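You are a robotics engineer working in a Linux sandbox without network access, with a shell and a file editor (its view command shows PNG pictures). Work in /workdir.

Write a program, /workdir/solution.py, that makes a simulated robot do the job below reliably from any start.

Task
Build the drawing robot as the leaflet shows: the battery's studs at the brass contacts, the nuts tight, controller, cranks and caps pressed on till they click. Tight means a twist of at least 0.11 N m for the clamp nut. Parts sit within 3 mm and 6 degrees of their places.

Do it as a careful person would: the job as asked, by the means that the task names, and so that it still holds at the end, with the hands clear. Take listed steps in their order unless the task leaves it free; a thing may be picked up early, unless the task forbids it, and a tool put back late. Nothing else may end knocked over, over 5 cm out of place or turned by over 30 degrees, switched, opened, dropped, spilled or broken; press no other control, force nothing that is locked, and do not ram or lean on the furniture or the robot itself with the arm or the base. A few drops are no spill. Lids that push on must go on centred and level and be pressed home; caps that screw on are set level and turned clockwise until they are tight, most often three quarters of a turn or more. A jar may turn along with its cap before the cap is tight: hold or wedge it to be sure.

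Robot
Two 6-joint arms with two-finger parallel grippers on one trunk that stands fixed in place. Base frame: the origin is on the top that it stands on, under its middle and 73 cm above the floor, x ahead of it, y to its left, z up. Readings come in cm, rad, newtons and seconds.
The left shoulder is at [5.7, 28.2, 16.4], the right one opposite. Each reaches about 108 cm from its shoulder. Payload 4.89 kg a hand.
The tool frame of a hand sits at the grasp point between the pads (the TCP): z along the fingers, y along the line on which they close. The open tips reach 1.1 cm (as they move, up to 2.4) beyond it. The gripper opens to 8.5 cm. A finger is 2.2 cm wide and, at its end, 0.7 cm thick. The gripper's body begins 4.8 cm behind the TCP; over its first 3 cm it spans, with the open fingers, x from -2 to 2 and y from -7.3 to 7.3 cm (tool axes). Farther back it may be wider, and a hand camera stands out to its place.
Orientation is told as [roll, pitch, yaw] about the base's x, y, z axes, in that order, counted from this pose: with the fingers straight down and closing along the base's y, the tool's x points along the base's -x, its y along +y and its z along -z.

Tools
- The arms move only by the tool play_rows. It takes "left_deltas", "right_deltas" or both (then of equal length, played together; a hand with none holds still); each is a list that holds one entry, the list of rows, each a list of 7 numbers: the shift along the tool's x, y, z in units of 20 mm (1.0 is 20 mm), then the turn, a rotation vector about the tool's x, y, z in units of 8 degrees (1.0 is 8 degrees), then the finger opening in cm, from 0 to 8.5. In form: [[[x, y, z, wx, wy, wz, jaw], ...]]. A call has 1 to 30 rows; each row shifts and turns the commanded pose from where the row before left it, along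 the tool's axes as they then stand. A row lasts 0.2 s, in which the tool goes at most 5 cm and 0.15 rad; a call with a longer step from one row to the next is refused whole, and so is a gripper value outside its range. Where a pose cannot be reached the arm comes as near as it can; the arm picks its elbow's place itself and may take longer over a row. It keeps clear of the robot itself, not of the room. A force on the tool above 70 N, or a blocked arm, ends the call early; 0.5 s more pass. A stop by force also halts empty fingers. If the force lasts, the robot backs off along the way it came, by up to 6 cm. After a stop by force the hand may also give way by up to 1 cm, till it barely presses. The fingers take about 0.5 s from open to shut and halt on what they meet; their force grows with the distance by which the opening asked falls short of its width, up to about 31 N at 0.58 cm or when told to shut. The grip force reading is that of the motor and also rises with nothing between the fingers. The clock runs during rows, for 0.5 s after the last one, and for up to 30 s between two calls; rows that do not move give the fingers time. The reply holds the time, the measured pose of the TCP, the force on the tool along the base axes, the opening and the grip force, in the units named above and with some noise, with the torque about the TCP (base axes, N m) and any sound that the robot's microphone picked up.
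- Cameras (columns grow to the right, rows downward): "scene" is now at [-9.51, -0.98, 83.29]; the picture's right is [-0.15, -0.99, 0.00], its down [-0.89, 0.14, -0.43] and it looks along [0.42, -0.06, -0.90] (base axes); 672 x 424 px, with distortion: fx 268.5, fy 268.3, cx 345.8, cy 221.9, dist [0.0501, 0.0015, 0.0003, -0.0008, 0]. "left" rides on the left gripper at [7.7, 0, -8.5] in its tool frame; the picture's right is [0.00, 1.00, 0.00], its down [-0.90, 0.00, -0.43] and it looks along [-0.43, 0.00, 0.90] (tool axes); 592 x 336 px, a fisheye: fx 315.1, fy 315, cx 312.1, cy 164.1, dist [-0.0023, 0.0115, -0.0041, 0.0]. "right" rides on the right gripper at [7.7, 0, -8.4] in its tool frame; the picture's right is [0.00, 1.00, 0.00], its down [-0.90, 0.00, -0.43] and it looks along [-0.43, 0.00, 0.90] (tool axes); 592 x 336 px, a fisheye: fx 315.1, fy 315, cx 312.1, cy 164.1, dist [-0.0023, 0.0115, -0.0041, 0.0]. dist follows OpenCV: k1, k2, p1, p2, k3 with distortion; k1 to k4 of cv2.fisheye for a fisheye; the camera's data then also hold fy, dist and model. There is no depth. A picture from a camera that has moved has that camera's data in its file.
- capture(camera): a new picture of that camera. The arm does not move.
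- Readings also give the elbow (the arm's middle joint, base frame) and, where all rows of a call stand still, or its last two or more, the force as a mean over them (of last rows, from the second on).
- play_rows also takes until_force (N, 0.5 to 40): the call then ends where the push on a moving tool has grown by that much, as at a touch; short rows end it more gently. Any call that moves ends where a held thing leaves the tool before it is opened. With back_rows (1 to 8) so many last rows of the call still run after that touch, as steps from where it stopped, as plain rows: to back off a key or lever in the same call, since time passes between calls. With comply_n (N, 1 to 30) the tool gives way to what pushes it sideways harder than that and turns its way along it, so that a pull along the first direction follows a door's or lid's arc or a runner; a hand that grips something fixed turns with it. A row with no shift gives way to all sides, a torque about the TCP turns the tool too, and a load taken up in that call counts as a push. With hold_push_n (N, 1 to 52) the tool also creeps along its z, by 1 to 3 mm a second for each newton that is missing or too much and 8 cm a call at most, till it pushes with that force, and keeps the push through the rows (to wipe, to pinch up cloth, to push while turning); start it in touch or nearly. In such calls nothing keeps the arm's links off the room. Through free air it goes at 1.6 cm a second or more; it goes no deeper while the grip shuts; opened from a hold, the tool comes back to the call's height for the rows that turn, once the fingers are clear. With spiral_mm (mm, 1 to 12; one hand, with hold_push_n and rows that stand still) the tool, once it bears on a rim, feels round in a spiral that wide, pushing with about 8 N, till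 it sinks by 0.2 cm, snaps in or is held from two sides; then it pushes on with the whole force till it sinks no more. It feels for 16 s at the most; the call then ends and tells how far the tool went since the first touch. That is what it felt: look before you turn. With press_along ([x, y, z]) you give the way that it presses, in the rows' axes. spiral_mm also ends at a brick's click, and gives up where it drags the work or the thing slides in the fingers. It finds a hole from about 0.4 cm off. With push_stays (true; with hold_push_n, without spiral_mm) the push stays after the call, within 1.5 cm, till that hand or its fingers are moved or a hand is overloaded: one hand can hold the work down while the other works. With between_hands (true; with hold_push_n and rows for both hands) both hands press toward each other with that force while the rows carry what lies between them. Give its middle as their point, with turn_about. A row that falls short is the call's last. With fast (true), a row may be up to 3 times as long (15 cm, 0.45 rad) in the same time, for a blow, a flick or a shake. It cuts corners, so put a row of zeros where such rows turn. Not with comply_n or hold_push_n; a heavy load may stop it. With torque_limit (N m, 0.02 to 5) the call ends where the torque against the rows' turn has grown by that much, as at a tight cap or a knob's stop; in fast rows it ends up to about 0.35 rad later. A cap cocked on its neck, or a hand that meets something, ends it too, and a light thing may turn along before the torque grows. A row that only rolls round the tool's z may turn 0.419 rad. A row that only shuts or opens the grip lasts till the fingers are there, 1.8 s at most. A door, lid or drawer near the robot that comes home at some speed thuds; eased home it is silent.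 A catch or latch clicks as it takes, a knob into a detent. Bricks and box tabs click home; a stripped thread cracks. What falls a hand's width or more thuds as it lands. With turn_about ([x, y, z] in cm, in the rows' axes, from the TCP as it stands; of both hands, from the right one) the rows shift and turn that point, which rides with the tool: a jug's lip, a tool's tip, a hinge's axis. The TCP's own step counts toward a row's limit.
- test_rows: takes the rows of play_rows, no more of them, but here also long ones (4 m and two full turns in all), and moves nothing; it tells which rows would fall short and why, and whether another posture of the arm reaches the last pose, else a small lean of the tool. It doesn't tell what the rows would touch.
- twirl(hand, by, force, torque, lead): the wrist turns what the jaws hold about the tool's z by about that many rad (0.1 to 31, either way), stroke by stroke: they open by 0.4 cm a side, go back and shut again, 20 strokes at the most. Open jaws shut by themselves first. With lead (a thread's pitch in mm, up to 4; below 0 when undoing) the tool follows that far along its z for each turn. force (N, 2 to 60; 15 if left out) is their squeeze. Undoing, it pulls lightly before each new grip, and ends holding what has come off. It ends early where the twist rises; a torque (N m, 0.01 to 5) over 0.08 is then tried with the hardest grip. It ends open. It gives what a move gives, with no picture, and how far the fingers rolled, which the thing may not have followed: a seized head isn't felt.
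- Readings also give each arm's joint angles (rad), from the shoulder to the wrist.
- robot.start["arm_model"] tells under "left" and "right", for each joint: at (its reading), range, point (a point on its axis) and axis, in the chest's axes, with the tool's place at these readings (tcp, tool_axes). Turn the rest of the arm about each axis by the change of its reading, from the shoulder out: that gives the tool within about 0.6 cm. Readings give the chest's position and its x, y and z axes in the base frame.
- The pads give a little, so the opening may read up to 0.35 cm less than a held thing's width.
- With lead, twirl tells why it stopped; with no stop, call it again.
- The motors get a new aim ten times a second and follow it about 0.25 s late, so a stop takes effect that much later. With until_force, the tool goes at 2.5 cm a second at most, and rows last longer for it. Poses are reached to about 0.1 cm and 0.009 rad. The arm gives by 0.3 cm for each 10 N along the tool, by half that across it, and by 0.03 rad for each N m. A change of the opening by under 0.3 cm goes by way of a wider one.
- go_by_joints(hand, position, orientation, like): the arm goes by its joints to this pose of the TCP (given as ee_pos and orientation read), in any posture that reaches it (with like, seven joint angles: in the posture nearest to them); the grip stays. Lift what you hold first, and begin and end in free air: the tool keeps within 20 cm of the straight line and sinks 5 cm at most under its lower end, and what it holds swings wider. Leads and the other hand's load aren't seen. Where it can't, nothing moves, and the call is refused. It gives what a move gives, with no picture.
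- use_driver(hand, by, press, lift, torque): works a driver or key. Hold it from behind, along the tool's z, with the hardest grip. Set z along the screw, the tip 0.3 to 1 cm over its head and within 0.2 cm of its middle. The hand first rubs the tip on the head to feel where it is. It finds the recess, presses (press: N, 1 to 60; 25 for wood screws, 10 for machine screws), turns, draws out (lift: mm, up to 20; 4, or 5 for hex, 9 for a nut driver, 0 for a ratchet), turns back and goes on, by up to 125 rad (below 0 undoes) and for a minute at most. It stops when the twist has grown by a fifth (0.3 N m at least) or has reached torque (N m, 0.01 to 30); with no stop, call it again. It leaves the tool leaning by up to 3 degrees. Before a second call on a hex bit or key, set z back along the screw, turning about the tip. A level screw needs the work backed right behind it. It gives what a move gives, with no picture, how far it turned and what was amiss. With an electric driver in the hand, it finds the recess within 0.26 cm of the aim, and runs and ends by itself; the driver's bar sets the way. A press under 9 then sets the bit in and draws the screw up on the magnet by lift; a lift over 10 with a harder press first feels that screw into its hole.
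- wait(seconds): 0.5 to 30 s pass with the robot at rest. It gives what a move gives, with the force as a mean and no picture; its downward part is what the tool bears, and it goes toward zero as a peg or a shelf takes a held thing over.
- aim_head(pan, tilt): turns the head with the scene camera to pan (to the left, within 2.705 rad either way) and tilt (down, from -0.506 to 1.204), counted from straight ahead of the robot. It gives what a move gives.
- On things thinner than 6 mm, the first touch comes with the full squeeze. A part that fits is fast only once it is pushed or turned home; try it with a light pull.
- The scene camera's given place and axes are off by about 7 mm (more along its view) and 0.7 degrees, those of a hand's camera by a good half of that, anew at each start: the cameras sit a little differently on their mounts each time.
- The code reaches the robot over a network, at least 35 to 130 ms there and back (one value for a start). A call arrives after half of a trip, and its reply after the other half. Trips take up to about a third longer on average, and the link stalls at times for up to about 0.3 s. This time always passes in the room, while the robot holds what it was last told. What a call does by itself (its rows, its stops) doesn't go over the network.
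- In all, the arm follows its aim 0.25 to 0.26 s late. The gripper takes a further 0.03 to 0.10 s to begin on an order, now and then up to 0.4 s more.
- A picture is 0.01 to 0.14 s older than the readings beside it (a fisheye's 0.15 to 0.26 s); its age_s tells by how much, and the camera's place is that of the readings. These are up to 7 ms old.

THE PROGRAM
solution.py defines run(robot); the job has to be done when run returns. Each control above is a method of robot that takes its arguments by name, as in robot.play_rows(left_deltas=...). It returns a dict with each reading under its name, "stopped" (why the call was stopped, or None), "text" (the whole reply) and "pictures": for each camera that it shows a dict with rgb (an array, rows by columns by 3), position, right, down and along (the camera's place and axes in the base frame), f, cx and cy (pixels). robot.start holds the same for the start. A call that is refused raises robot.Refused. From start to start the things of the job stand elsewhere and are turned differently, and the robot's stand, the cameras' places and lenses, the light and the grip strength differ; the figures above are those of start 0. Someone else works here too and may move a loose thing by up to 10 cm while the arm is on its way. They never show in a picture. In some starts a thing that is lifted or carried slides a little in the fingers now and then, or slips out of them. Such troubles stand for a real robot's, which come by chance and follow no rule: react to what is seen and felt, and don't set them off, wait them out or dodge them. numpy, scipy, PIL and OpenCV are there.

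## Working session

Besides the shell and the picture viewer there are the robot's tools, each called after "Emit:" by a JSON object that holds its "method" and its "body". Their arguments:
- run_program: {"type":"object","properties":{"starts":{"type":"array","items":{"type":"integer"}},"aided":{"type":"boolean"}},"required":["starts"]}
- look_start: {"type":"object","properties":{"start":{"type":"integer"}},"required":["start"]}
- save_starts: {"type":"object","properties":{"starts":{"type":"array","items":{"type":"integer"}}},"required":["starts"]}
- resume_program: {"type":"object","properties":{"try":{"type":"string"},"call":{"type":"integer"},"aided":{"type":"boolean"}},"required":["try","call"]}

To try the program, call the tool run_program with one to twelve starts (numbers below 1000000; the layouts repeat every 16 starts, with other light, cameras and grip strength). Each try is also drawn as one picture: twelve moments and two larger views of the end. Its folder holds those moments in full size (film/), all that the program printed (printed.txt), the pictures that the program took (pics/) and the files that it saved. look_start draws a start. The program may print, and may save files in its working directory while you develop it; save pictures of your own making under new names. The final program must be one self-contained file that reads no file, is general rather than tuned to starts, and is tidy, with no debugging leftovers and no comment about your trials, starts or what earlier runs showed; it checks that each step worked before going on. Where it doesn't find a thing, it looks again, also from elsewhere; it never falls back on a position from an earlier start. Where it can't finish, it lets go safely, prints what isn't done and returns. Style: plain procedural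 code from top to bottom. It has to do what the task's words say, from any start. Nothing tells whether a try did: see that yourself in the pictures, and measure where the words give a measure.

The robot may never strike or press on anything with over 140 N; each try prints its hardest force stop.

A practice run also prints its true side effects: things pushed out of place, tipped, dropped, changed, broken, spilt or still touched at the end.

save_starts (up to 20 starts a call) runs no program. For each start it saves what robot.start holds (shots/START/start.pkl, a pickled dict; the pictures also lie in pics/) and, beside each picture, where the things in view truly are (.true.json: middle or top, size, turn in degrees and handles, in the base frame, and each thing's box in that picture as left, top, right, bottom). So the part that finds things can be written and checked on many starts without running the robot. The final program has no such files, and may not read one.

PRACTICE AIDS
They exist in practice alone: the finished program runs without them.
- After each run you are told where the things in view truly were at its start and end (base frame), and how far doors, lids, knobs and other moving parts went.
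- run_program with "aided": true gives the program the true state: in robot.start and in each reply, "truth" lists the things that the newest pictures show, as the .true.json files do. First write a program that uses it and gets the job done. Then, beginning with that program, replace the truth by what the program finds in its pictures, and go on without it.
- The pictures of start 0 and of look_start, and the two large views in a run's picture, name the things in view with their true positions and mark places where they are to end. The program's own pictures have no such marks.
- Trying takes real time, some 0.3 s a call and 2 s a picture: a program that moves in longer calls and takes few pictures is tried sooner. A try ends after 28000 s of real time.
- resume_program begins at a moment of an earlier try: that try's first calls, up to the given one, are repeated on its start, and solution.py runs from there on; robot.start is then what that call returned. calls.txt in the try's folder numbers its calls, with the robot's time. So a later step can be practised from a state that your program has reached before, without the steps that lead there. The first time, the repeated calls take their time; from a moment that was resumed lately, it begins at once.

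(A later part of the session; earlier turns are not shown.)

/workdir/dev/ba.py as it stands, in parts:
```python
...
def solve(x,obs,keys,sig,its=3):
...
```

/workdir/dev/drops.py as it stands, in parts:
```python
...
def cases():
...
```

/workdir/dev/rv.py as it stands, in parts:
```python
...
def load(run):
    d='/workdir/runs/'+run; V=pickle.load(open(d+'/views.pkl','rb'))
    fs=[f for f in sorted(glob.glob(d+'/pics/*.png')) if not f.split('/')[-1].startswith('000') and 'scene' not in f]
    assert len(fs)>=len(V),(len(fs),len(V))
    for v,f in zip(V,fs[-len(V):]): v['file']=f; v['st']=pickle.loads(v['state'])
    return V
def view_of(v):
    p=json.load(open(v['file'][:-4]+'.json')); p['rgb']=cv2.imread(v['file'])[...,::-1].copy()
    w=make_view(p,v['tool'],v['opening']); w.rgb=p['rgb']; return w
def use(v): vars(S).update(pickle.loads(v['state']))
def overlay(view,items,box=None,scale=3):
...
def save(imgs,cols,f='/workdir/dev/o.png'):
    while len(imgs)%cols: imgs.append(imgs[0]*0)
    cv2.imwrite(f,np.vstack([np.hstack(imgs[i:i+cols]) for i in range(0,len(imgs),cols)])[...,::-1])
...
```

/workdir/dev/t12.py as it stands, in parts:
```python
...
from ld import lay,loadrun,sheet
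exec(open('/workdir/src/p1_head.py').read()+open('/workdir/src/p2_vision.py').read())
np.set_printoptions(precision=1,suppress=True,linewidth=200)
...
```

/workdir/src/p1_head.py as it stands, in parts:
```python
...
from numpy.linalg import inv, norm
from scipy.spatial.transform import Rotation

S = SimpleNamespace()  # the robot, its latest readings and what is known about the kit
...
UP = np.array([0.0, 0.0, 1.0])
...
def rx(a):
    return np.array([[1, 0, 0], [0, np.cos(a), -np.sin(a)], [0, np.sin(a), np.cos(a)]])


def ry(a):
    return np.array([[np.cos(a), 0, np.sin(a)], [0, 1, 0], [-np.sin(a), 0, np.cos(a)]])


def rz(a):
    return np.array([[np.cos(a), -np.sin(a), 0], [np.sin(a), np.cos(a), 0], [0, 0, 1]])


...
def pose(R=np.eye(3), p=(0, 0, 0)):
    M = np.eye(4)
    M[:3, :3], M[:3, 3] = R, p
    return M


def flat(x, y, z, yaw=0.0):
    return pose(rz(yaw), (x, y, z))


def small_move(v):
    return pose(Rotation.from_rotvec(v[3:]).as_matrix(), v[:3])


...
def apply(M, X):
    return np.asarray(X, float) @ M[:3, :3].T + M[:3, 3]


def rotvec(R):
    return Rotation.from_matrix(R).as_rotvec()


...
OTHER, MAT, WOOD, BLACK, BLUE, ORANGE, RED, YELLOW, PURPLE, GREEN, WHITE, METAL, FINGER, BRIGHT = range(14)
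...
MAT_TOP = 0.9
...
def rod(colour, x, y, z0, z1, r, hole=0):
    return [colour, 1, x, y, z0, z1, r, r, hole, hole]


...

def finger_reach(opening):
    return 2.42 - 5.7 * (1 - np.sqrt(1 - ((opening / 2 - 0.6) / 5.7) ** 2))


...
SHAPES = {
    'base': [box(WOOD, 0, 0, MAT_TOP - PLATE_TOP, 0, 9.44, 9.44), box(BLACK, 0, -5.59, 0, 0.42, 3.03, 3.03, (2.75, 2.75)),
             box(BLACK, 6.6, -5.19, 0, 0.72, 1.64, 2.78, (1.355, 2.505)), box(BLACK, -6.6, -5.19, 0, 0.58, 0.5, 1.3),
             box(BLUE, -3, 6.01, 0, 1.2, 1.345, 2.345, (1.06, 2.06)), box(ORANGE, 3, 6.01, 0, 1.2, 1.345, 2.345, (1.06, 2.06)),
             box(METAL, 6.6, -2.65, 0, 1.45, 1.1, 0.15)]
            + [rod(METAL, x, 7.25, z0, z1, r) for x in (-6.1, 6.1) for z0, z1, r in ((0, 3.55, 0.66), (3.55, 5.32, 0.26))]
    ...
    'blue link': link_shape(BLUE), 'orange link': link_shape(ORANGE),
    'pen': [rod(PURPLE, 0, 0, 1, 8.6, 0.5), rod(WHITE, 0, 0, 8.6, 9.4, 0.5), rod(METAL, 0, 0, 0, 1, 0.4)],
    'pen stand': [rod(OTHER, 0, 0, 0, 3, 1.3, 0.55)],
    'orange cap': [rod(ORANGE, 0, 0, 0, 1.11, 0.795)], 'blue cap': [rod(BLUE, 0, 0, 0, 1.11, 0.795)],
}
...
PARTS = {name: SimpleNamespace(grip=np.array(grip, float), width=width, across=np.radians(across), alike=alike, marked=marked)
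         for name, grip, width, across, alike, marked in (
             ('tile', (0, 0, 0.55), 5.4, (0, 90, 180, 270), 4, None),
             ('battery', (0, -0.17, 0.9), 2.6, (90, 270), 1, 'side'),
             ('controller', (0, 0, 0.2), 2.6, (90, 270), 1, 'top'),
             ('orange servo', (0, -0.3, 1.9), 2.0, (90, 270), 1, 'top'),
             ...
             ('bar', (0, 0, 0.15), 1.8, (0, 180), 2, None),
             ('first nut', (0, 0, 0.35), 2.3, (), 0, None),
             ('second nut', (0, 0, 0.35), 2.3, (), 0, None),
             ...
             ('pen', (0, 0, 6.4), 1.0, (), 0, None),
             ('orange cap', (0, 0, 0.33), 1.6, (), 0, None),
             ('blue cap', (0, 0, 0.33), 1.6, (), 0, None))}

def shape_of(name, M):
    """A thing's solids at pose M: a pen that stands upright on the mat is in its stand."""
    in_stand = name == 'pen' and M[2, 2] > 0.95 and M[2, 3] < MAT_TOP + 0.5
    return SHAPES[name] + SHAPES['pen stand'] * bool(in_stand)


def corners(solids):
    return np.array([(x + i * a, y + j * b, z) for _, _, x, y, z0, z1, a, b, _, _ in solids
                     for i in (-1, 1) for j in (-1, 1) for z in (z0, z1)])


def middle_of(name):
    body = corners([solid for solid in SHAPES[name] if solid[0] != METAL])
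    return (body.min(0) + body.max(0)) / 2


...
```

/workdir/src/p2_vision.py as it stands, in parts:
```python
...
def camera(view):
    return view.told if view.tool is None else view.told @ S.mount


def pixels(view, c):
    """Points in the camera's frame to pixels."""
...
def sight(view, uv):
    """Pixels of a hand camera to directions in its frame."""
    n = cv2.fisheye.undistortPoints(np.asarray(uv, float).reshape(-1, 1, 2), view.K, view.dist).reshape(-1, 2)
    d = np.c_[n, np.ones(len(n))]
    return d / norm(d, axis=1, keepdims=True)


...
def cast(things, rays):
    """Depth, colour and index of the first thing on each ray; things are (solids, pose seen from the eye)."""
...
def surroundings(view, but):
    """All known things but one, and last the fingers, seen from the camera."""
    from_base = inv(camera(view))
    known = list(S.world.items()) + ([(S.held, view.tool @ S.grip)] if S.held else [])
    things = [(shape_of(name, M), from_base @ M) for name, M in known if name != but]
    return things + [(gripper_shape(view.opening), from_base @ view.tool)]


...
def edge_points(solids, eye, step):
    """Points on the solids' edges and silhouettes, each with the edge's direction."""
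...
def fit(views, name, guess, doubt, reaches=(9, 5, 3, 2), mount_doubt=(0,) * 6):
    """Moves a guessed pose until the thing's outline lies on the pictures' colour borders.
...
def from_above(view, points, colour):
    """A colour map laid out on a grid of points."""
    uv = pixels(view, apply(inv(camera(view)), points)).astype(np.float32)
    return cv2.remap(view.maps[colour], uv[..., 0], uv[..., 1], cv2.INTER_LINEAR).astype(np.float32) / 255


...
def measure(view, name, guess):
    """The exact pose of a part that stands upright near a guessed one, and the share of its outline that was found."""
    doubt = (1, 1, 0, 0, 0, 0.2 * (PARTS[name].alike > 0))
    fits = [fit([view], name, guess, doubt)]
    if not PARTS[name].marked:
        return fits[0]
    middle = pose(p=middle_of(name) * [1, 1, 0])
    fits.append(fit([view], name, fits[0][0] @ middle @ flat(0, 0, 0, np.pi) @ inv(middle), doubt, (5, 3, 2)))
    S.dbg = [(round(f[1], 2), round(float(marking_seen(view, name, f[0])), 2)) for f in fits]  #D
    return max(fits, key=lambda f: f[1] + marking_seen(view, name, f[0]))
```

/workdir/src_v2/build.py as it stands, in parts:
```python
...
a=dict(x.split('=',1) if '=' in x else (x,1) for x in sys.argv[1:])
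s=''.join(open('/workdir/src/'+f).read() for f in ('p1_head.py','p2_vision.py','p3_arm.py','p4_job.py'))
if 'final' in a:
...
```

View /workdir/dev/o.png

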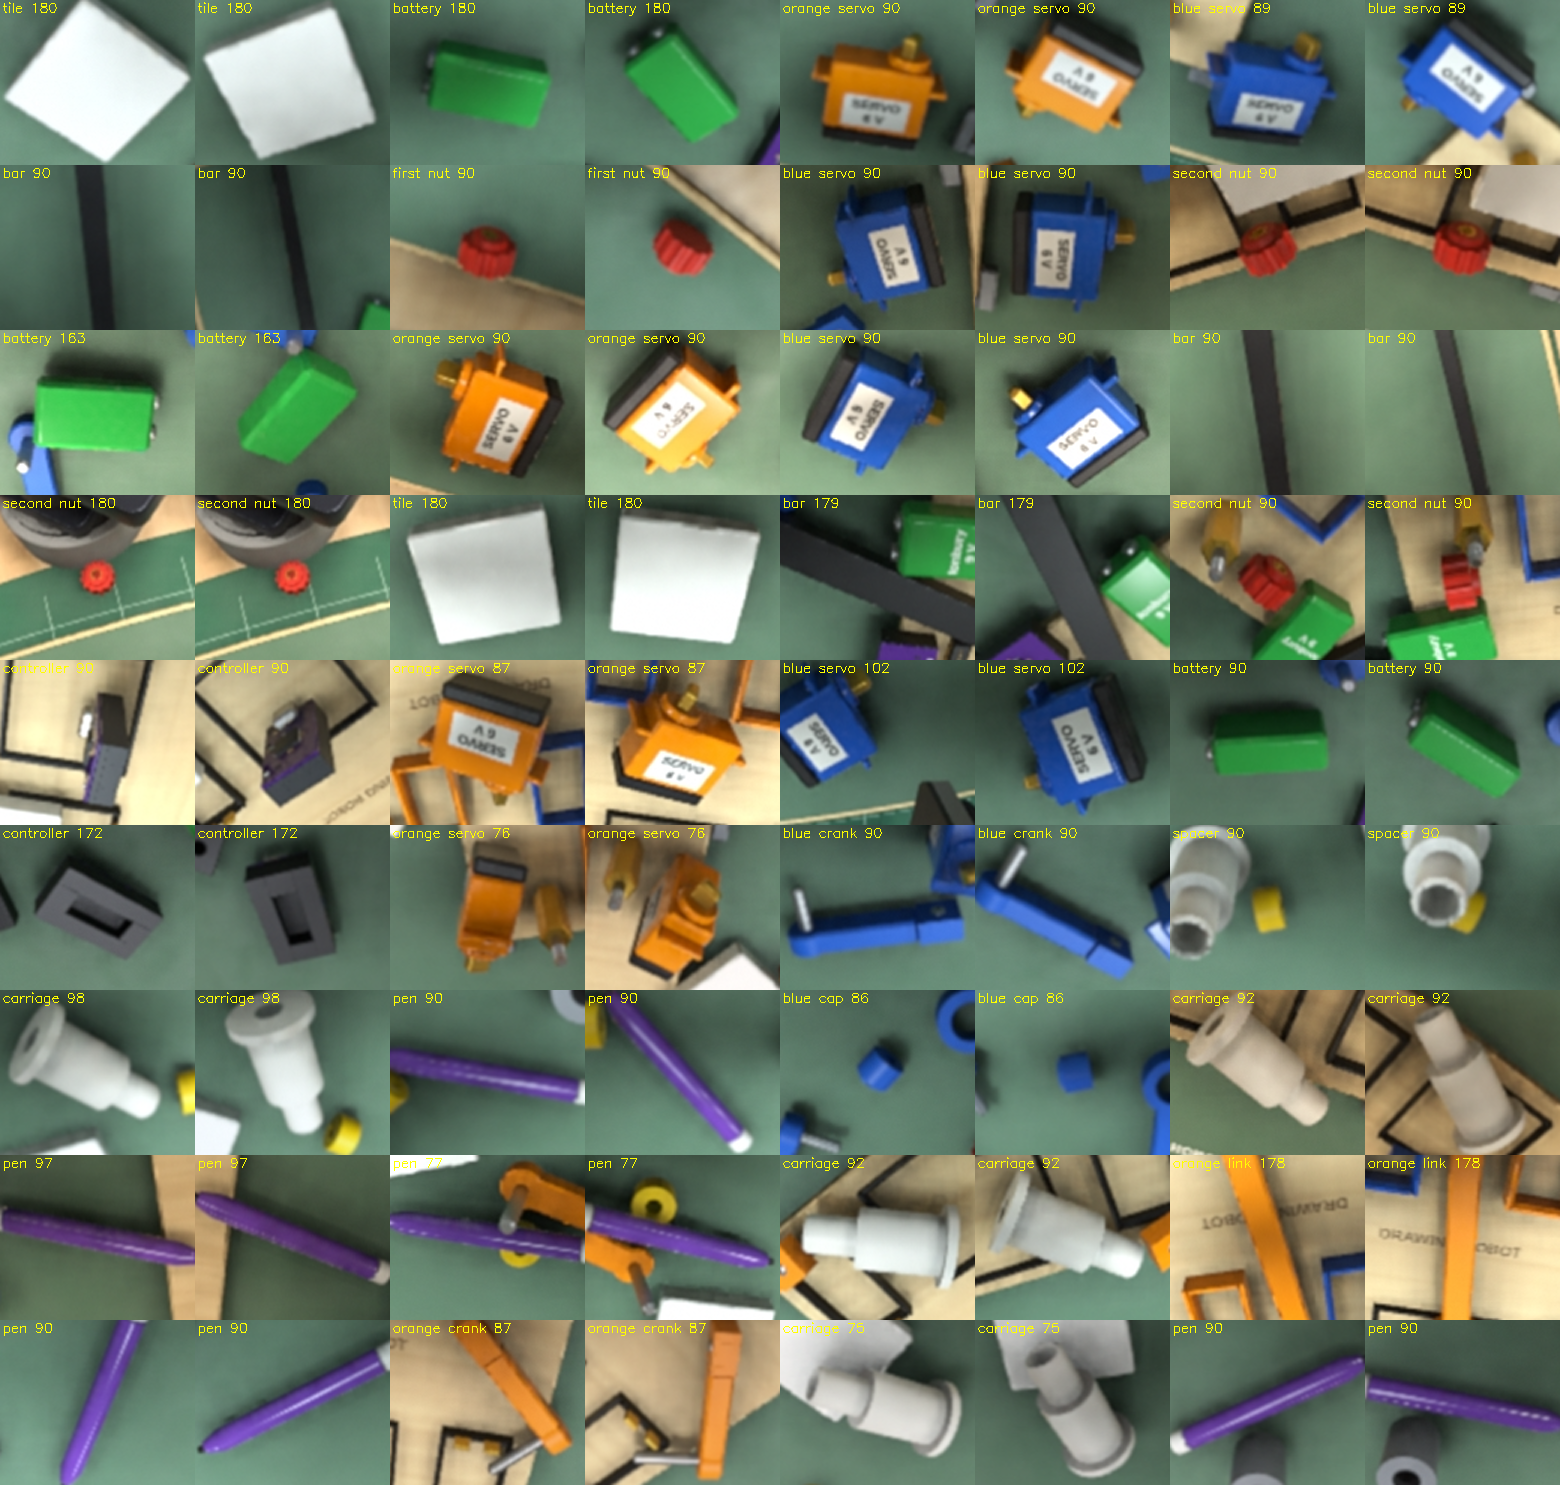

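```bash
cd /workdir/src; python3 - <<'EOF'
p='p1_head.py'; s=open(p).read()
s=s.replace("rod(METAL, 0, 0, 0, 1, 0.4)],","rod(METAL, 0, 0, 0, 1, 0.3)],")
open(p,'w').write(s)
EOF
cat >> p2_vision.py <<'EOF'

# ---------------------------------------------------------------- finding a part that has fallen

def strange_pixels(view, name):
    """On a coarse grid of a picture: the rays, the depth of what is known, the colour maps, and how much each ray
    shows a colour of this part that nothing known accounts for."""
    maps = view.maps[:, ::2, ::2] / 255
    rays = sight(view, 2.0 * np.indices(maps.shape[1:])[::-1].reshape(2, -1).T)
    depth, shown, _ = (a.reshape(maps.shape[1:]) for a in cast(surroundings(view, name), rays))
    strange = np.zeros(maps.shape[1:])
    for c in [SHAPES[name][0][0]] + [BLACK] * (name == 'controller'):
        known = np.isin(shown, (c, OTHER, FINGER) + (METAL,) * (c in (WHITE, BLACK, ORANGE, YELLOW)))
        strange = np.maximum(strange, maps[c] * (1 - cv2.dilate(known.astype(np.uint8), np.ones((3, 3)))))
    return rays.reshape(*depth.shape, 3), depth, maps, cv2.morphologyEx(strange, cv2.MORPH_OPEN, np.ones((2, 2)))


def strange_spots(view, name):
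    """Where on the mat a picture shows an unexplained patch that could be this part."""
    rays, depth, _, strange = strange_pixels(view, name)
    count, labels = cv2.connectedComponents(cv2.dilate((strange > 0.5).astype(np.uint8), np.ones((3, 3))))
    a, b, c = np.sort(np.ptp(corners(SHAPES[name][:1] if 'link' not in name else SHAPES[name]), axis=0))
    spots = []
    for k in range(1, count):
        patch = (labels == k) & (strange > 0.5)
        area = (depth[patch] ** 2).sum() * (2 / view.K[0, 0]) ** 2
        if area > 0.15 * a * c:
            spots.append((area / (b * c), apply(camera(view), (rays[patch] * (depth[patch, None] - a / 2)).mean(0))))
    return [spot for _, spot in sorted(spots, key=lambda s: abs(np.log(s[0])))]


def hollow_seen(view, name, M):
    """For a nut or cap: above 0 where the end in sight is as this pose has it, the lower one hollow, the upper one plain."""
    _, _, _, _, z0, z1, r, *_ = SHAPES[name][0]
    eye = apply(inv(M), camera(view)[:3, 3]) - middle_of(name)
    rings = np.array([[(k * r * np.cos(a), k * r * np.sin(a), z1 if eye[2] > 0 else z0) for a in range(12)] for k in (0.2, 0.65)])
    uv = pixels(view, apply(inv(camera(view)) @ M, rings)).astype(np.float32)
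    inner, outer = np.sqrt(np.abs(cv2.remap(view.light, uv[..., 0], uv[..., 1], cv2.INTER_LINEAR))).mean(1)
    return -eye[2] / norm(eye) * (min(norm(inner - outer) / norm(outer), 0.3) - 0.1)


def find_fallen(views, name, spot):
    """The pose of a part that lies anyhow near a spot, from pictures taken from several sides, and a score up to 1."""
    solids, part, middle = SHAPES[name], PARTS[name], middle_of(name)
    radius = norm(corners(solids) - middle, axis=1).max() + 1.2
    patches, A, b = [], np.eye(3) * 0.01, spot * 0.01
    for view in views:
        rays, depth, maps, strange = strange_pixels(view, name)
        near = norm(np.cross(rays, apply(inv(camera(view)), spot)), axis=2) < radius
        if strange[near].sum() > 10:
            way = camera(view)[:3, :3] @ np.average(rays[near], axis=0, weights=strange[near])
            aside = np.eye(3) - np.outer(way, way) / (way @ way)
            A, b = A + aside, b + aside @ camera(view)[:3, 3]
            maps[METAL] = np.clip(1 - maps[solids[0][0]] - maps[MAT] - 0.7 * maps[WOOD], 0, 1)
            near &= np.indices(near.shape).sum(0) % int(near.sum() / 2000 + 1) == 0
            patches.append((inv(camera(view)), rays[near], depth[near], maps[:, near], strange[near]))
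    if len(patches) < 2:
        return 0.0, None

    def overlap(M):
        both = either = 0
        for from_base, rays, known, maps, strange in patches:
            depth, shown, index = cast([(solids, from_base @ M)], rays)
            on = (index == 0) & (depth < known + 0.3)
            both, either = both + maps[shown[on], np.flatnonzero(on)].sum(), either + on.sum() + strange[~on].sum()
        return both / either

    sides = [np.eye(3), rx(np.pi), rx(np.pi / 2)] + [rx(-np.pi / 2), ry(np.pi / 2), ry(-np.pi / 2)] * (part.alike > 0)
    seeds = []
    for side in sides:
        turns = [rz(yaw) @ side for yaw in np.radians(np.arange(0, 360, 12))]
        poses = sorted((pose(R, np.linalg.solve(A, b) - R @ middle) for R in turns), key=overlap, reverse=True)
        seeds += [poses[0], next(M for M in poses if norm(rotvec(M[:3, :3] @ poses[0][:3, :3].T)) > 1.2)]
    found = []
    for M in sorted(seeds, key=overlap, reverse=True)[:8]:
        M, share = fit(views, name, M, (1.5, 1.5, 1.5, 0.4, 0.4, 0.4 * (part.alike > 0)), (16, 11, 7, 4, 3, 2))
        hollow = sum(hollow_seen(view, name, M) for view in views) if part.marked == 'below' else 0
        found.append(((2 * overlap(M) + share) / 3 + 0.3 * hollow + 0.015 * M[2, 2], M))
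    S.dbg = sorted([(round(float(f[0]), 2), int(np.degrees(np.arccos(np.clip(f[1][2, 2], -1, 1))))) for f in found])[::-1]  #D
    return max(found, key=lambda f: f[0])

EOF
python3 - <<'EOF'
p='/workdir/src/p1_head.py'; s=open(p).read()
import re
s=s.replace("nut', (0, 0, 0.35), 2.3, (), 0, None)","nut', (0, 0, 0.35), 2.3, (), 0, 'below')").replace("cap', (0, 0, 0.33), 1.6, (), 0, None)","cap', (0, 0, 0.33), 1.6, (), 0, 'below')")
open(p,'w').write(s)
p='/workdir/src/p2_vision.py'; s=open(p).read()
s=s.replace("    if not PARTS[name].marked:\n","    if PARTS[name].marked not in ('top', 'side'):\n")
open(p,'w').write(s)
EOF
cd ../dev; cat > bfall.py <<'EOF'
from drops import *
import multiprocessing as mp
cv2.setNumThreads(1)
def job(cs):
    out=[]; lying={}
    for c in cs:
        name=c['name']; t=c['t']
        use(c['far']); S.world.update(lying); S.world.pop(name,None); t0=time.time()
        spots=strange_spots(view_of(c['far']),name); d=[norm((s-t['centre'])[:2]) for s in spots]
        k=next((i for i,x in enumerate(d) if x<3),-1); views=[view_of(v) for v in c['near']]
        sc,M=find_fallen(views,name,spots[k] if k>=0 else np.array(t['centre']))
        if M is None: out.append((c['run'],name,c['kind'],c['tilt'],k,len(spots),len(views),0,9,0,0,[],None,c['call'],dict(lying))); continue
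        body=corners(SHAPES[name]); e=norm(apply(M,(body.min(0)+body.max(0))/2)-t['centre']); tilt=np.degrees(np.arccos(np.clip(M[2,2],-1,1)))
        out.append((c['run'],name,c['kind'],t['tilt'],k,len(spots),len(views),sc,e,tilt,time.time()-t0,S.dbg[:4],M,c['call'],dict(lying)))
        if e<1: lying[name]=M
    return out
if __name__=='__main__':
    C=cases(); runs=sorted({c['run'] for c in C})
    with mp.Pool(2) as p: R=sum(p.map(job,[[c for c in C if c['run']==r] for r in runs],1),[])
    pickle.dump(R,open('bfall.pkl','wb')); good=0
    for r in R:
        dt=abs(r[9]-r[3]); sym=r[1].split()[-1] in('tile','bar','link','spacer','battery')
        ok=r[8]<0.6 and (dt<10 or sym and abs(180-r[9]-r[3])<10); good+=ok
        if not ok or r[4]!=0 or r[7]<0.55: print('OK ' if ok else 'BAD',r[0][2:],r[1],r[2][0],'true',r[3],'spot %d/%d'%r[4:6],'views',r[6],'sc %.2f err %.2f tilt %.0f'%r[7:10],'' if ok else r[11])
    print(good,len(R),'time',np.mean([r[10] for r in R]),np.max([r[10] for r in R]))
EOF
time python3 bfall.py
```

```text
BAD 7_start0 bar t true 90 spot 0/1 views 1 sc 0.00 err 9.00 tilt 0 []
BAD 7_start1 bar n true 8 spot 0/1 views 3 sc 0.21 err 2.04 tilt 70 [(0.21, 70), (0.2, 109), (0.2, 109), (0.19, 76)]
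BAD 7_start12 bar t true 90 spot 0/1 views 1 sc 0.00 err 9.00 tilt 0 []
BAD 7_start12 first nut t true 0 spot -1/0 views 3 sc 0.00 err 9.00 tilt 0 []
BAD 7_start12 second nut t true 180 spot -1/0 views 0 sc 0.00 err 9.00 tilt 0 []
BAD 7_start2 orange servo n true 0 spot 0/1 views 3 sc 0.75 err 0.34 tilt 10 [(0.75, 10), (0.73, 10), (0.63, 66), (0.62, 68)]
OK  7_start3 controller n true 90 spot 2/3 views 3 sc 0.69 err 0.16 tilt 89 
BAD 7_start3 orange servo n true 87 spot 0/2 views 3 sc 0.53 err 0.36 tilt 110 [(0.53, 109), (0.49, 16), (0.48, 84), (0.46, 19)]
OK  7_start3 blue servo n true 90 spot -1/1 views 3 sc 0.54 err 0.18 tilt 87 
BAD 7_start3 bar n true 7 spot 0/1 views 3 sc 0.59 err 0.24 tilt 39 [(0.59, 38), (0.59, 38), (0.26, 0), (0.26, 0)]
BAD 8_start0 orange crank t true 0 spot -1/2 views 3 sc 0.01 err 4.90 tilt 0 [(0.01, 0), (0.01, 0), (0.0, 90), (0.0, 90)]
BAD 8_start0 blue link t true 0 spot 0/1 views 3 sc 0.50 err 1.25 tilt 89 [(0.5, 88), (0.49, 91), (0.47, 88), (0.45, 90)]
BAD 8_start0 orange link t true 0 spot 0/1 views 3 sc 0.58 err 2.08 tilt 8 [(0.58, 8), (0.55, 170), (0.46, 95), (0.45, 77)]
BAD 8_start0 blue cap t true 86 spot 0/2 views 3 sc 0.72 err 0.30 tilt 161 [(0.72, 160), (0.72, 22), (0.71, 89), (0.7, 89)]
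OK  8_start1 carriage n true 92 spot 1/3 views 3 sc 0.90 err 0.08 tilt 91 
BAD 8_start1 orange link n true 0 spot 0/1 views 3 sc 0.25 err 1.75 tilt 85 [(0.25, 84), (0.21, 94), (0.15, 92), (0.14, 90)]
OK  8_start2 orange crank n true 16 spot 1/2 views 3 sc 0.79 err 0.20 tilt 17 
BAD 8_start3 blue link n true 5 spot 0/1 views 3 sc 0.63 err 0.39 tilt 71 [(0.63, 70), (0.62, 108), (0.49, 68), (0.42, 100)]
BAD 8_start3 orange link n true 178 spot 0/2 views 3 sc 0.50 err 0.71 tilt 65 [(0.5, 113), (0.5, 65), (0.49, 65), (0.48, 113)]
BAD 8_start5 carriage t true 75 spot 0/2 views 3 sc 0.60 err 1.45 tilt 51 [(0.6, 50), (0.58, 79), (0.56, 171), (0.55, 167)]
BAD 8_start5 blue link t true 0 spot 0/1 views 3 sc 0.35 err 1.44 tilt 77 [(0.35, 77), (0.28, 105), (0.23, 95), (0.23, 85)]
BAD 8_start5 orange link t true 0 spot 0/1 views 3 sc 0.68 err 0.10 tilt 96 [(0.68, 96), (0.68, 83), (0.58, 96), (0.58, 83)]
BAD 8_start5 blue cap t true 0 spot 0/2 views 3 sc 0.83 err 0.20 tilt 178 [(0.83, 178), (0.82, 177), (0.81, 1), (0.8, 1)]
69 88 time 1.5473280413584276 2.5165953636169434
real	1m13.405s
user	2m16.712s
sys	0m0.486s
```

```bash
cd /workdir/dev; cat > t47.py <<'EOF'
from drops import *
R=pickle.load(open('bfall.pkl','rb')); C=cases(); imgs=[]
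for a in sys.argv[1:]:
    run,name=a.split(':'); r=[r for r in R if r[0][2:]==run and r[1]==name][0]; c=[c for c in C if c['run']==r[0] and c['name']==name][0]
    use(c['far']); S.world.update(r[14]); S.world.pop(name,None)
    for v in (c['near']*3)[:3]:
        w=view_of(v); im=overlay(w,[(name,r[12])] if r[12] is not None else [],None,1); st=strange_pixels(w,name)[3]
        im[:84,:148]=cv2.resize((st*255).astype(np.uint8),(148,84))[...,None]; imgs.append(cv2.resize(im,(500,284),interpolation=cv2.INTER_AREA))
save(imgs,3)
EOF
python3 t47.py '8_start5:orange link' '8_start3:blue link' '7_start1:bar' '8_start1:orange link' '7_start3:orange servo'
```

```text
(no output)
```

View /workdir/dev/o.png

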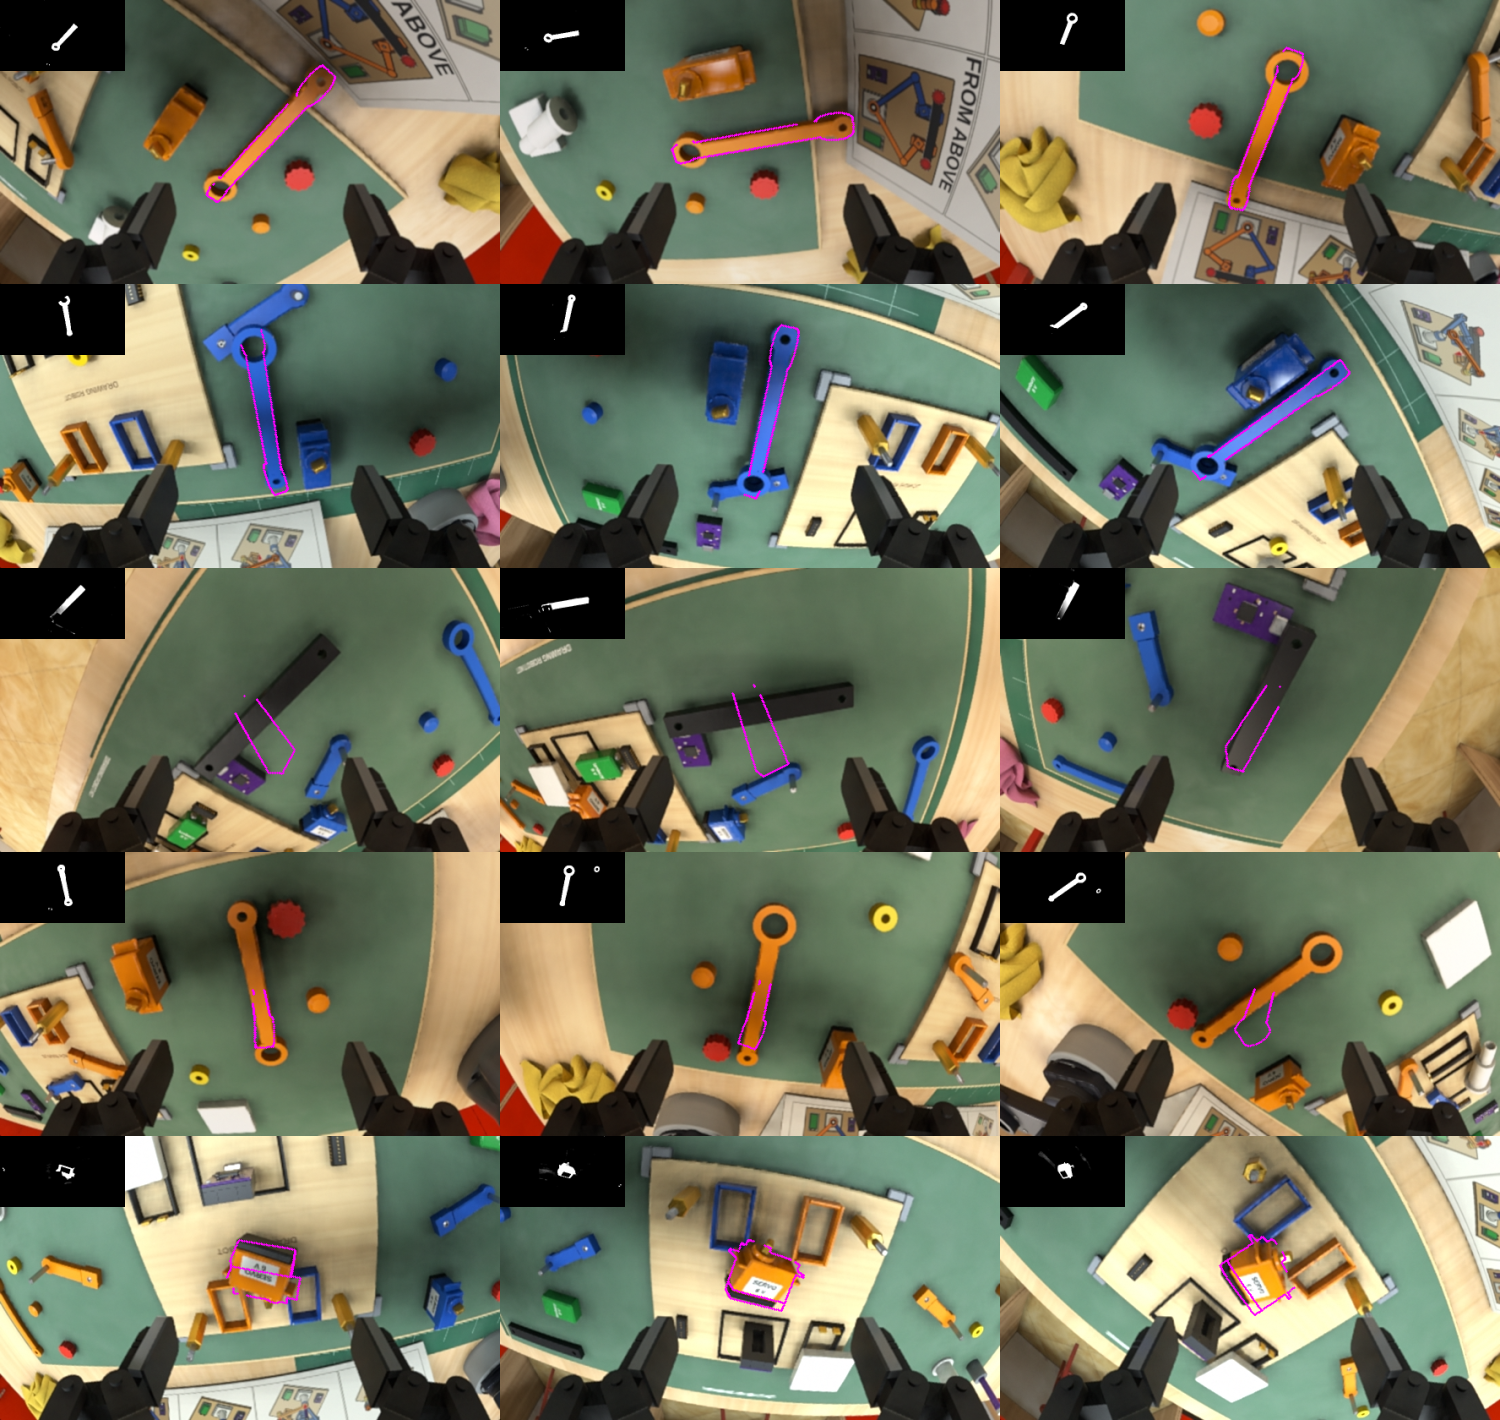

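```bash
cd /workdir/src; python3 - <<'EOF'
p='p2_vision.py'; s=open(p).read()
s=s.replace("known = np.isin(shown, (c, OTHER, FINGER) + (METAL,) * (c in (WHITE, BLACK, ORANGE, YELLOW)))",
"known = np.isin(shown, (c, FINGER) + (METAL,) * (c in (WHITE, BLACK, ORANGE, YELLOW)) + (OTHER,) * (c in (WHITE, BLACK)))")
s=s.replace("""        patch = (labels == k) & (strange > 0.5)
""","""        patch = (labels == k) & (strange > 0.5) & (depth < 100)
""")
a=s.index("    def overlap(M):"); b=s.index("    S.dbg = sorted([(round(float(f[0]), 2), int(np.degrees")
s=s[:a]+'''    def overlap(M):
        both = either = 0
        for from_base, rays, known, maps, strange in patches:
            depth, shown, index = cast([(solids, from_base @ M)], rays)
            on = (index == 0) & (depth < known + 0.3)
            both, either = both + maps[shown[on], np.flatnonzero(on)].sum(), either + on.sum() + strange[~on].sum()
        return both / either / max(1, 0.7 + MAT_TOP - apply(M, body)[:, 2].min())

    def improved(M):
        def moved(x):
            return M @ pose(p=middle) @ small_move(np.r_[0.2 * radius * x[:3], 0.4 * x[3:]]) @ pose(p=-middle)
        options = dict(initial_simplex=np.vstack([np.zeros(6), np.eye(6) * 0.7]), maxfev=160)
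        return moved(minimize(lambda x: -overlap(moved(x)), np.zeros(6), method='Nelder-Mead', options=options).x)

    sides = [np.eye(3), rx(np.pi), rx(np.pi / 2)] + [rx(-np.pi / 2), ry(np.pi / 2), ry(-np.pi / 2)] * (part.alike > 0)
    seeds = []
    for side in sides:
        turns = [rz(yaw) @ side for yaw in np.radians(np.arange(0, 360, 10))]
        poses = sorted((pose(R, np.linalg.solve(A, b) - R @ middle) for R in turns), key=overlap, reverse=True)
        seeds += [poses[0], next(M for M in poses if norm(rotvec(M[:3, :3] @ poses[0][:3, :3].T)) > 1.2)]
    found = []
    for M in sorted(map(improved, seeds), key=overlap, reverse=True)[:6]:
        M, share = fit(views, name, M, (1, 1, 1, 0.3, 0.3, 0.3 * (part.alike > 0)), (12, 7, 5, 3, 2))
        hollow = sum(hollow_seen(view, name, M) for view in views) if part.marked == 'below' else 0
        found.append(((2 * overlap(M) + share) / 3 + 0.3 * hollow + 0.02 * M[2, 2], M))
'''+s[b:]
s=s.replace("""    radius = norm(corners(solids) - middle, axis=1).max() + 1.2
""","""    body = edge_points(solids, UP + 30, 0.5)[0]
    radius = norm(body - middle, axis=1).max() * 1.2 + 1.2
""")
open(p,'w').write(s)
p='p1_head.py'; s=open(p).read()
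s=s.replace("from scipy.spatial.transform import Rotation","from scipy.optimize import minimize\nfrom scipy.spatial.transform import Rotation")
open(p,'w').write(s)
EOF
cd ../dev; time python3 bfall.py
```

```text
BAD 7_start0 bar t true 90 spot 0/1 views 1 sc 0.00 err 9.00 tilt 0 []
BAD 7_start1 first nut n true 0 spot 0/1 views 3 sc 0.92 err 0.12 tilt 16 [(0.92, 16), (0.9, 25), (0.8, 90), (0.79, 89)]
BAD 7_start1 second nut n true 90 spot 0/1 views 3 sc 0.74 err 0.08 tilt 40 [(0.74, 40), (0.71, 95), (0.71, 47), (0.7, 149)]
BAD 7_start12 bar t true 90 spot 0/1 views 1 sc 0.00 err 9.00 tilt 0 []
BAD 7_start12 first nut t true 0 spot -1/0 views 3 sc 0.00 err 9.00 tilt 0 []
BAD 7_start12 second nut t true 180 spot -1/0 views 0 sc 0.00 err 9.00 tilt 0 []
BAD 7_start2 battery n true 0 spot 0/1 views 3 sc 0.74 err 0.36 tilt 164 [(0.74, 164), (0.72, 78), (0.71, 105), (0.71, 101)]
OK  7_start3 controller n true 90 spot 2/3 views 3 sc 0.69 err 0.16 tilt 89 
OK  7_start3 blue servo n true 90 spot -1/1 views 3 sc 0.54 err 0.16 tilt 87 
BAD 7_start3 second nut n true 0 spot 0/1 views 3 sc 0.89 err 0.17 tilt 17 [(0.89, 17), (0.87, 13), (0.81, 91), (0.73, 164)]
BAD 8_start0 orange crank t true 0 spot -1/2 views 3 sc 0.44 err 1.12 tilt 120 [(0.44, 119), (0.29, 146), (0.02, 0), (0.02, 0)]
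BAD 8_start0 blue cap t true 86 spot 0/3 views 3 sc 0.74 err 0.29 tilt 23 [(0.74, 23), (0.71, 154), (0.71, 92), (0.71, 89)]
OK  8_start1 carriage n true 92 spot 1/3 views 3 sc 0.90 err 0.08 tilt 91 
OK  8_start2 orange crank n true 16 spot 1/2 views 3 sc 0.80 err 0.20 tilt 17 
BAD 8_start5 blue cap t true 0 spot 0/1 views 3 sc 0.83 err 0.20 tilt 178 [(0.83, 177), (0.82, 178), (0.81, 2), (0.81, 1)]
77 88 time 2.21581675789573 4.842105388641357
real	1m46.882s
user	3m14.982s
sys	0m0.858s
```

```bash
cd /workdir/dev; cat > t48.py <<'EOF'
from drops import *
R=pickle.load(open('bfall.pkl','rb')); C=cases(); imgs=[]
for a in sys.argv[1:]:
    run,name=a.split(':'); r=[r for r in R if r[0][2:]==run and r[1]==name][0]; c=[c for c in C if c['run']==r[0] and c['name']==name][0]
    use(c['far']); S.world.update(r[14]); S.world.pop(name,None); print(c['t'])
    for v in (c['near']*3)[:3]:
        w=view_of(v); imgs.append(overlay(w,[(name,r[12])],(260,260),5))
save(imgs,6)
EOF
python3 t48.py '8_start0:blue cap' '8_start5:blue cap' '7_start1:first nut' '7_start1:second nut' '7_start3:second nut' '7_start2:battery' | cut -c1-250
```

```text
{'name': 'blue elbow cap', 'centre': [11.9, -18.1, 1.7], 'size': [1.6, 1.6, 1.3], 'yaw': 127.0, 'tilt': 86, 'foot_top_z': [0.6, 2.8]}
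{'name': 'blue elbow cap', 'centre': [19.3, -11.2, 1.6], 'size': [1.6, 1.6, 1.3], 'yaw': 68.0, 'tilt': 0, 'foot_top_z': [0.9, 2.2]}
{'name': 'clamp nut', 'centre': [39.4, -3.8, 2.5], 'size': [2.3, 2.3, 1.4], 'yaw': 135.0, 'tilt': 0, 'foot_top_z': [1.8, 3.2]}
{'name': 'clamp nut', 'centre': [40.1, 6.1, 2.9], 'size': [2.3, 2.3, 1.4], 'yaw': 141.0, 'tilt': 90, 'foot_top_z': [1.3, 4.5]}
{'name': 'clamp nut', 'centre': [35.2, 3.4, 2.5], 'size': [2.3, 2.3, 1.4], 'yaw': 44.0, 'tilt': 0, 'foot_top_z': [1.8, 3.2]}
{'name': 'block battery', 'centre': [26.3, -7.2, 2.7], 'size': [2.6, 4.9, 1.7], 'yaw': 136.0, 'tilt': 0, 'foot_top_z': [1.8, 3.5]}
```

View /workdir/dev/o.png

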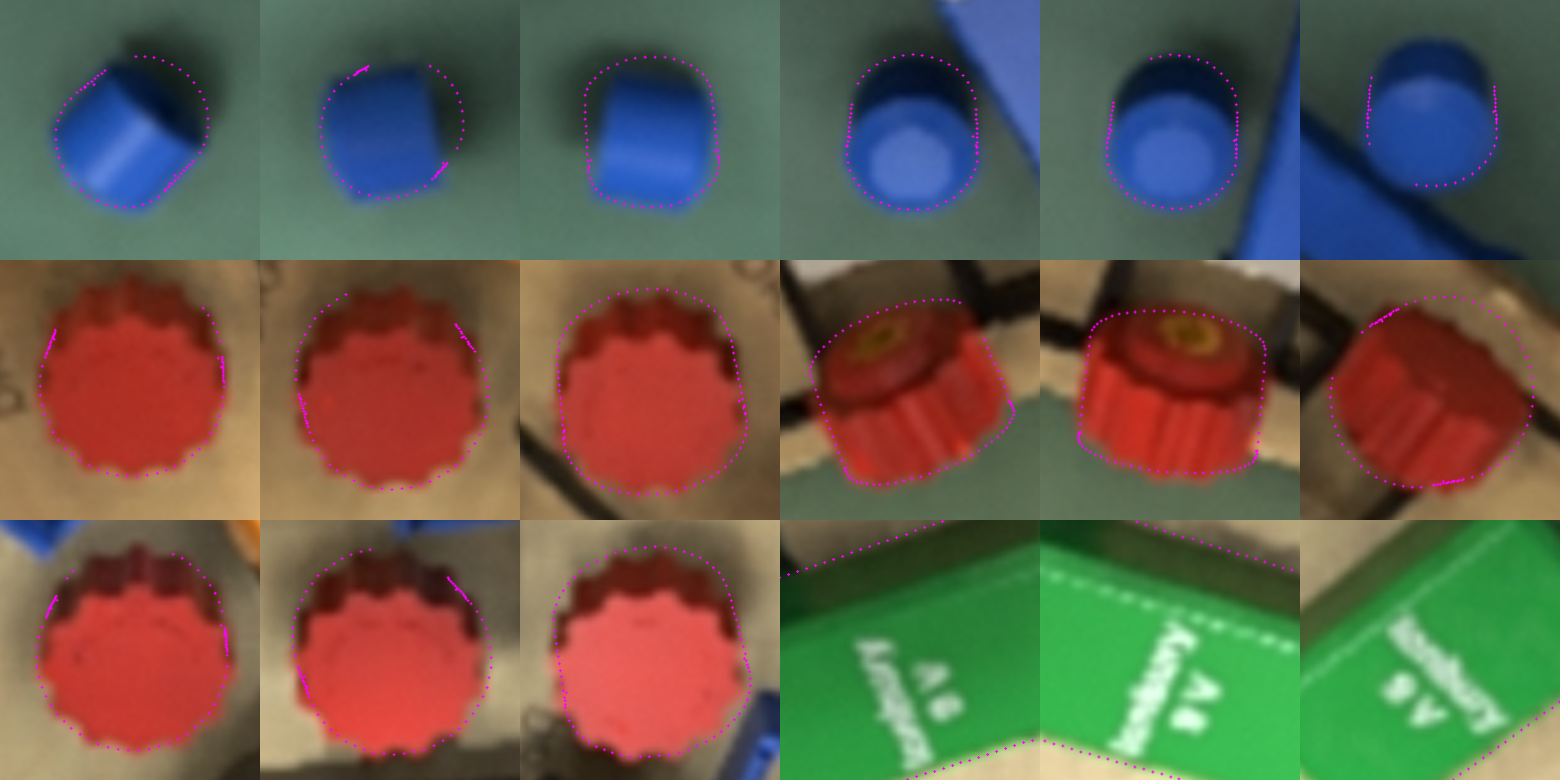

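```bash
cd /workdir/src; python3 - <<'EOF'
p='p1_head.py'; s=open(p).read()
s=s.replace("    'orange cap': [rod(ORANGE, 0, 0, 0, 1.11, 0.795)], 'blue cap': [rod(BLUE, 0, 0, 0, 1.11, 0.795)],","    'orange cap': cap_shape(ORANGE), 'blue cap': cap_shape(BLUE),")
s=s.replace('''def finger_reach(''','''def cap_shape(c):
    return [rod(c, 0, 0, 0, 1.11, 0.795), rod(c, 0, 0, 1.11, 1.3, 0.5)]


def finger_reach(''')
s=s.replace('''

def shape_of(''','''REVERSIBLE = ('tile', 'battery', 'bar', 'spacer', 'blue link', 'orange link')  # the same either way up


def shape_of(''')
open(p,'w').write(s)
p='p2_vision.py'; s=open(p).read()
a=s.index("def hollow_seen"); b=s.index("def find_fallen")
s=s[:a]+'''def hollow_seen(view, name, M):
    """For a nut or cap: above 0 where the end in sight is as this pose has it, the lower one hollow, the upper one plain."""
    colour, _, _, _, z0, z1, r, *_ = SHAPES[name][0]
    eye = apply(inv(M), camera(view)[:3, 3]) - middle_of(name)
    rings = apply(M, [[(k * r * np.cos(a), k * r * np.sin(a), z1 if eye[2] > 0 else z0) for a in range(12)] for k in (0.2, 0.65)])
    inner, outer = (from_above(view, rings, colour) * from_above(view, rings, BRIGHT)).mean(1)
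    return -eye[2] / norm(eye) * (np.clip(1 - inner / (outer + 0.01), 0, 0.5) - 0.2)


'''+s[b:]
a=s.index("    sides = [np.eye(3), rx(np.pi)"); b=s.index("    S.dbg = sorted([(round(float(f[0]), 2), int(np.degrees")
s=s[:a]+'''    def levelled(M):
        """The nearest pose in which the part rests on a face."""
        up = M[2, :3]
        M = M if part.alike else M @ flat(0, 0, 0, np.arctan2(up[1], up[0]))
        up = M[2, :3]
        face = np.sign(up) * (np.abs(up) == np.abs(up).max())
        return M @ pose(p=middle) @ pose(Rotation.align_vectors([up], [face])[0].as_matrix()) @ pose(p=-middle)

    sides = [np.eye(3), rx(np.pi / 2)] + [rx(np.pi)] * (name not in REVERSIBLE)
    seeds, found = [], []
    for side in sides + [rx(-np.pi / 2), ry(np.pi / 2), ry(-np.pi / 2)] * (part.alike > 0):
        turns = [rz(yaw) @ side for yaw in np.radians(np.arange(0, 360, 10))]
        poses = sorted((pose(R, np.linalg.solve(A, b) - R @ middle) for R in turns), key=overlap, reverse=True)
        seeds += [poses[0], next(M for M in poses if norm(rotvec(M[:3, :3] @ poses[0][:3, :3].T)) > 1.2)]
    turning = 0.3 * np.array([1, 1, part.alike > 0])
    for M in sorted(map(improved, seeds), key=overlap, reverse=True)[:6]:
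        free = fit(views, name, M, (1, 1, 1, *turning), (12, 7, 5, 3, 2))
        M = levelled(free[0])
        for (M, share), bonus in ((free, 0), (fit(views, name, M, (1, 1, 1, *turning * np.rint(np.abs(M[2, :3]))), (7, 4, 3, 2)), 0.04)):
            bonus += 0.2 * sum(hollow_seen(view, name, M) for view in views) if part.marked == 'below' else 0
            found.append(((2 * overlap(M) + share) / 3 + bonus + 0.02 * M[2, 2], M))
'''+s[b:]
open(p,'w').write(s)
EOF
cd ../dev; time python3 bfall.py; python3 - <<'EOF'
import pickle,numpy as np
R=pickle.load(open('/workdir/dev/bfall.pkl','rb'))
print([(r[1],r[3],round(r[9])) for r in R if 3<r[3]<87 or 93<r[3]<177]); print(np.sort([r[7] for r in R]).round(2)[:24]); print(np.sort([r[8] for r in R]).round(2)[-24:])
EOF
```

```text
BAD 7_start0 bar t true 90 spot 0/1 views 1 sc 0.00 err 9.00 tilt 0 []
BAD 7_start0 first nut t true 90 spot 0/1 views 3 sc 0.82 err 0.22 tilt 0 [(0.82, 0), (0.82, 0), (0.81, 90), (0.79, 94)]
BAD 7_start12 bar t true 90 spot 0/1 views 1 sc 0.00 err 9.00 tilt 0 []
BAD 7_start12 first nut t true 0 spot -1/0 views 3 sc 0.00 err 9.00 tilt 0 []
BAD 7_start12 second nut t true 180 spot -1/0 views 0 sc 0.00 err 9.00 tilt 0 []
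OK  7_start3 controller n true 90 spot 2/3 views 3 sc 0.71 err 0.12 tilt 90 
OK  7_start3 blue servo n true 90 spot -1/1 views 3 sc 0.57 err 0.09 tilt 90 
BAD 8_start0 orange crank t true 0 spot -1/2 views 3 sc 0.44 err 1.12 tilt 120 [(0.44, 119), (0.34, 180), (0.29, 146), (0.17, 90)]
OK  8_start1 carriage n true 92 spot 1/3 views 3 sc 0.94 err 0.09 tilt 90 
OK  8_start2 orange crank n true 16 spot 1/2 views 3 sc 0.80 err 0.20 tilt 17 
82 88 time 3.56078658320687 7.115694046020508
[('tile', 12, 13), ('battery', 10, 13), ('bar', 8, 9), ('battery', 163, 18), ('bar', 7, 8), ('tile', 8, 7), ('controller', 172, 172), ('orange servo', 76, 79), ('carriage', 98, 98), ('blue cap', 86, 90), ('pen', 97, 96), ('orange crank', 16, 17), ('orange link', 23, 22), ('pen', 77, 77), ('orange crank', 23, 21), ('blue link', 5, 7), ('carriage', 75, 75)]
[0.   0.   0.   0.   0.44 0.57 0.58 0.71 0.73 0.74 0.74 0.75 0.76 0.77
 0.77 0.79 0.79 0.79 0.79 0.8  0.8  0.8  0.8  0.81]
[0.14 0.14 0.15 0.15 0.15 0.16 0.16 0.17 0.17 0.17 0.19 0.2  0.22 0.23
 0.25 0.27 0.27 0.31 0.36 1.12 9.   9.   9.   9.  ]
real	2m50.416s
user	5m4.534s
sys	0m0.603s
```

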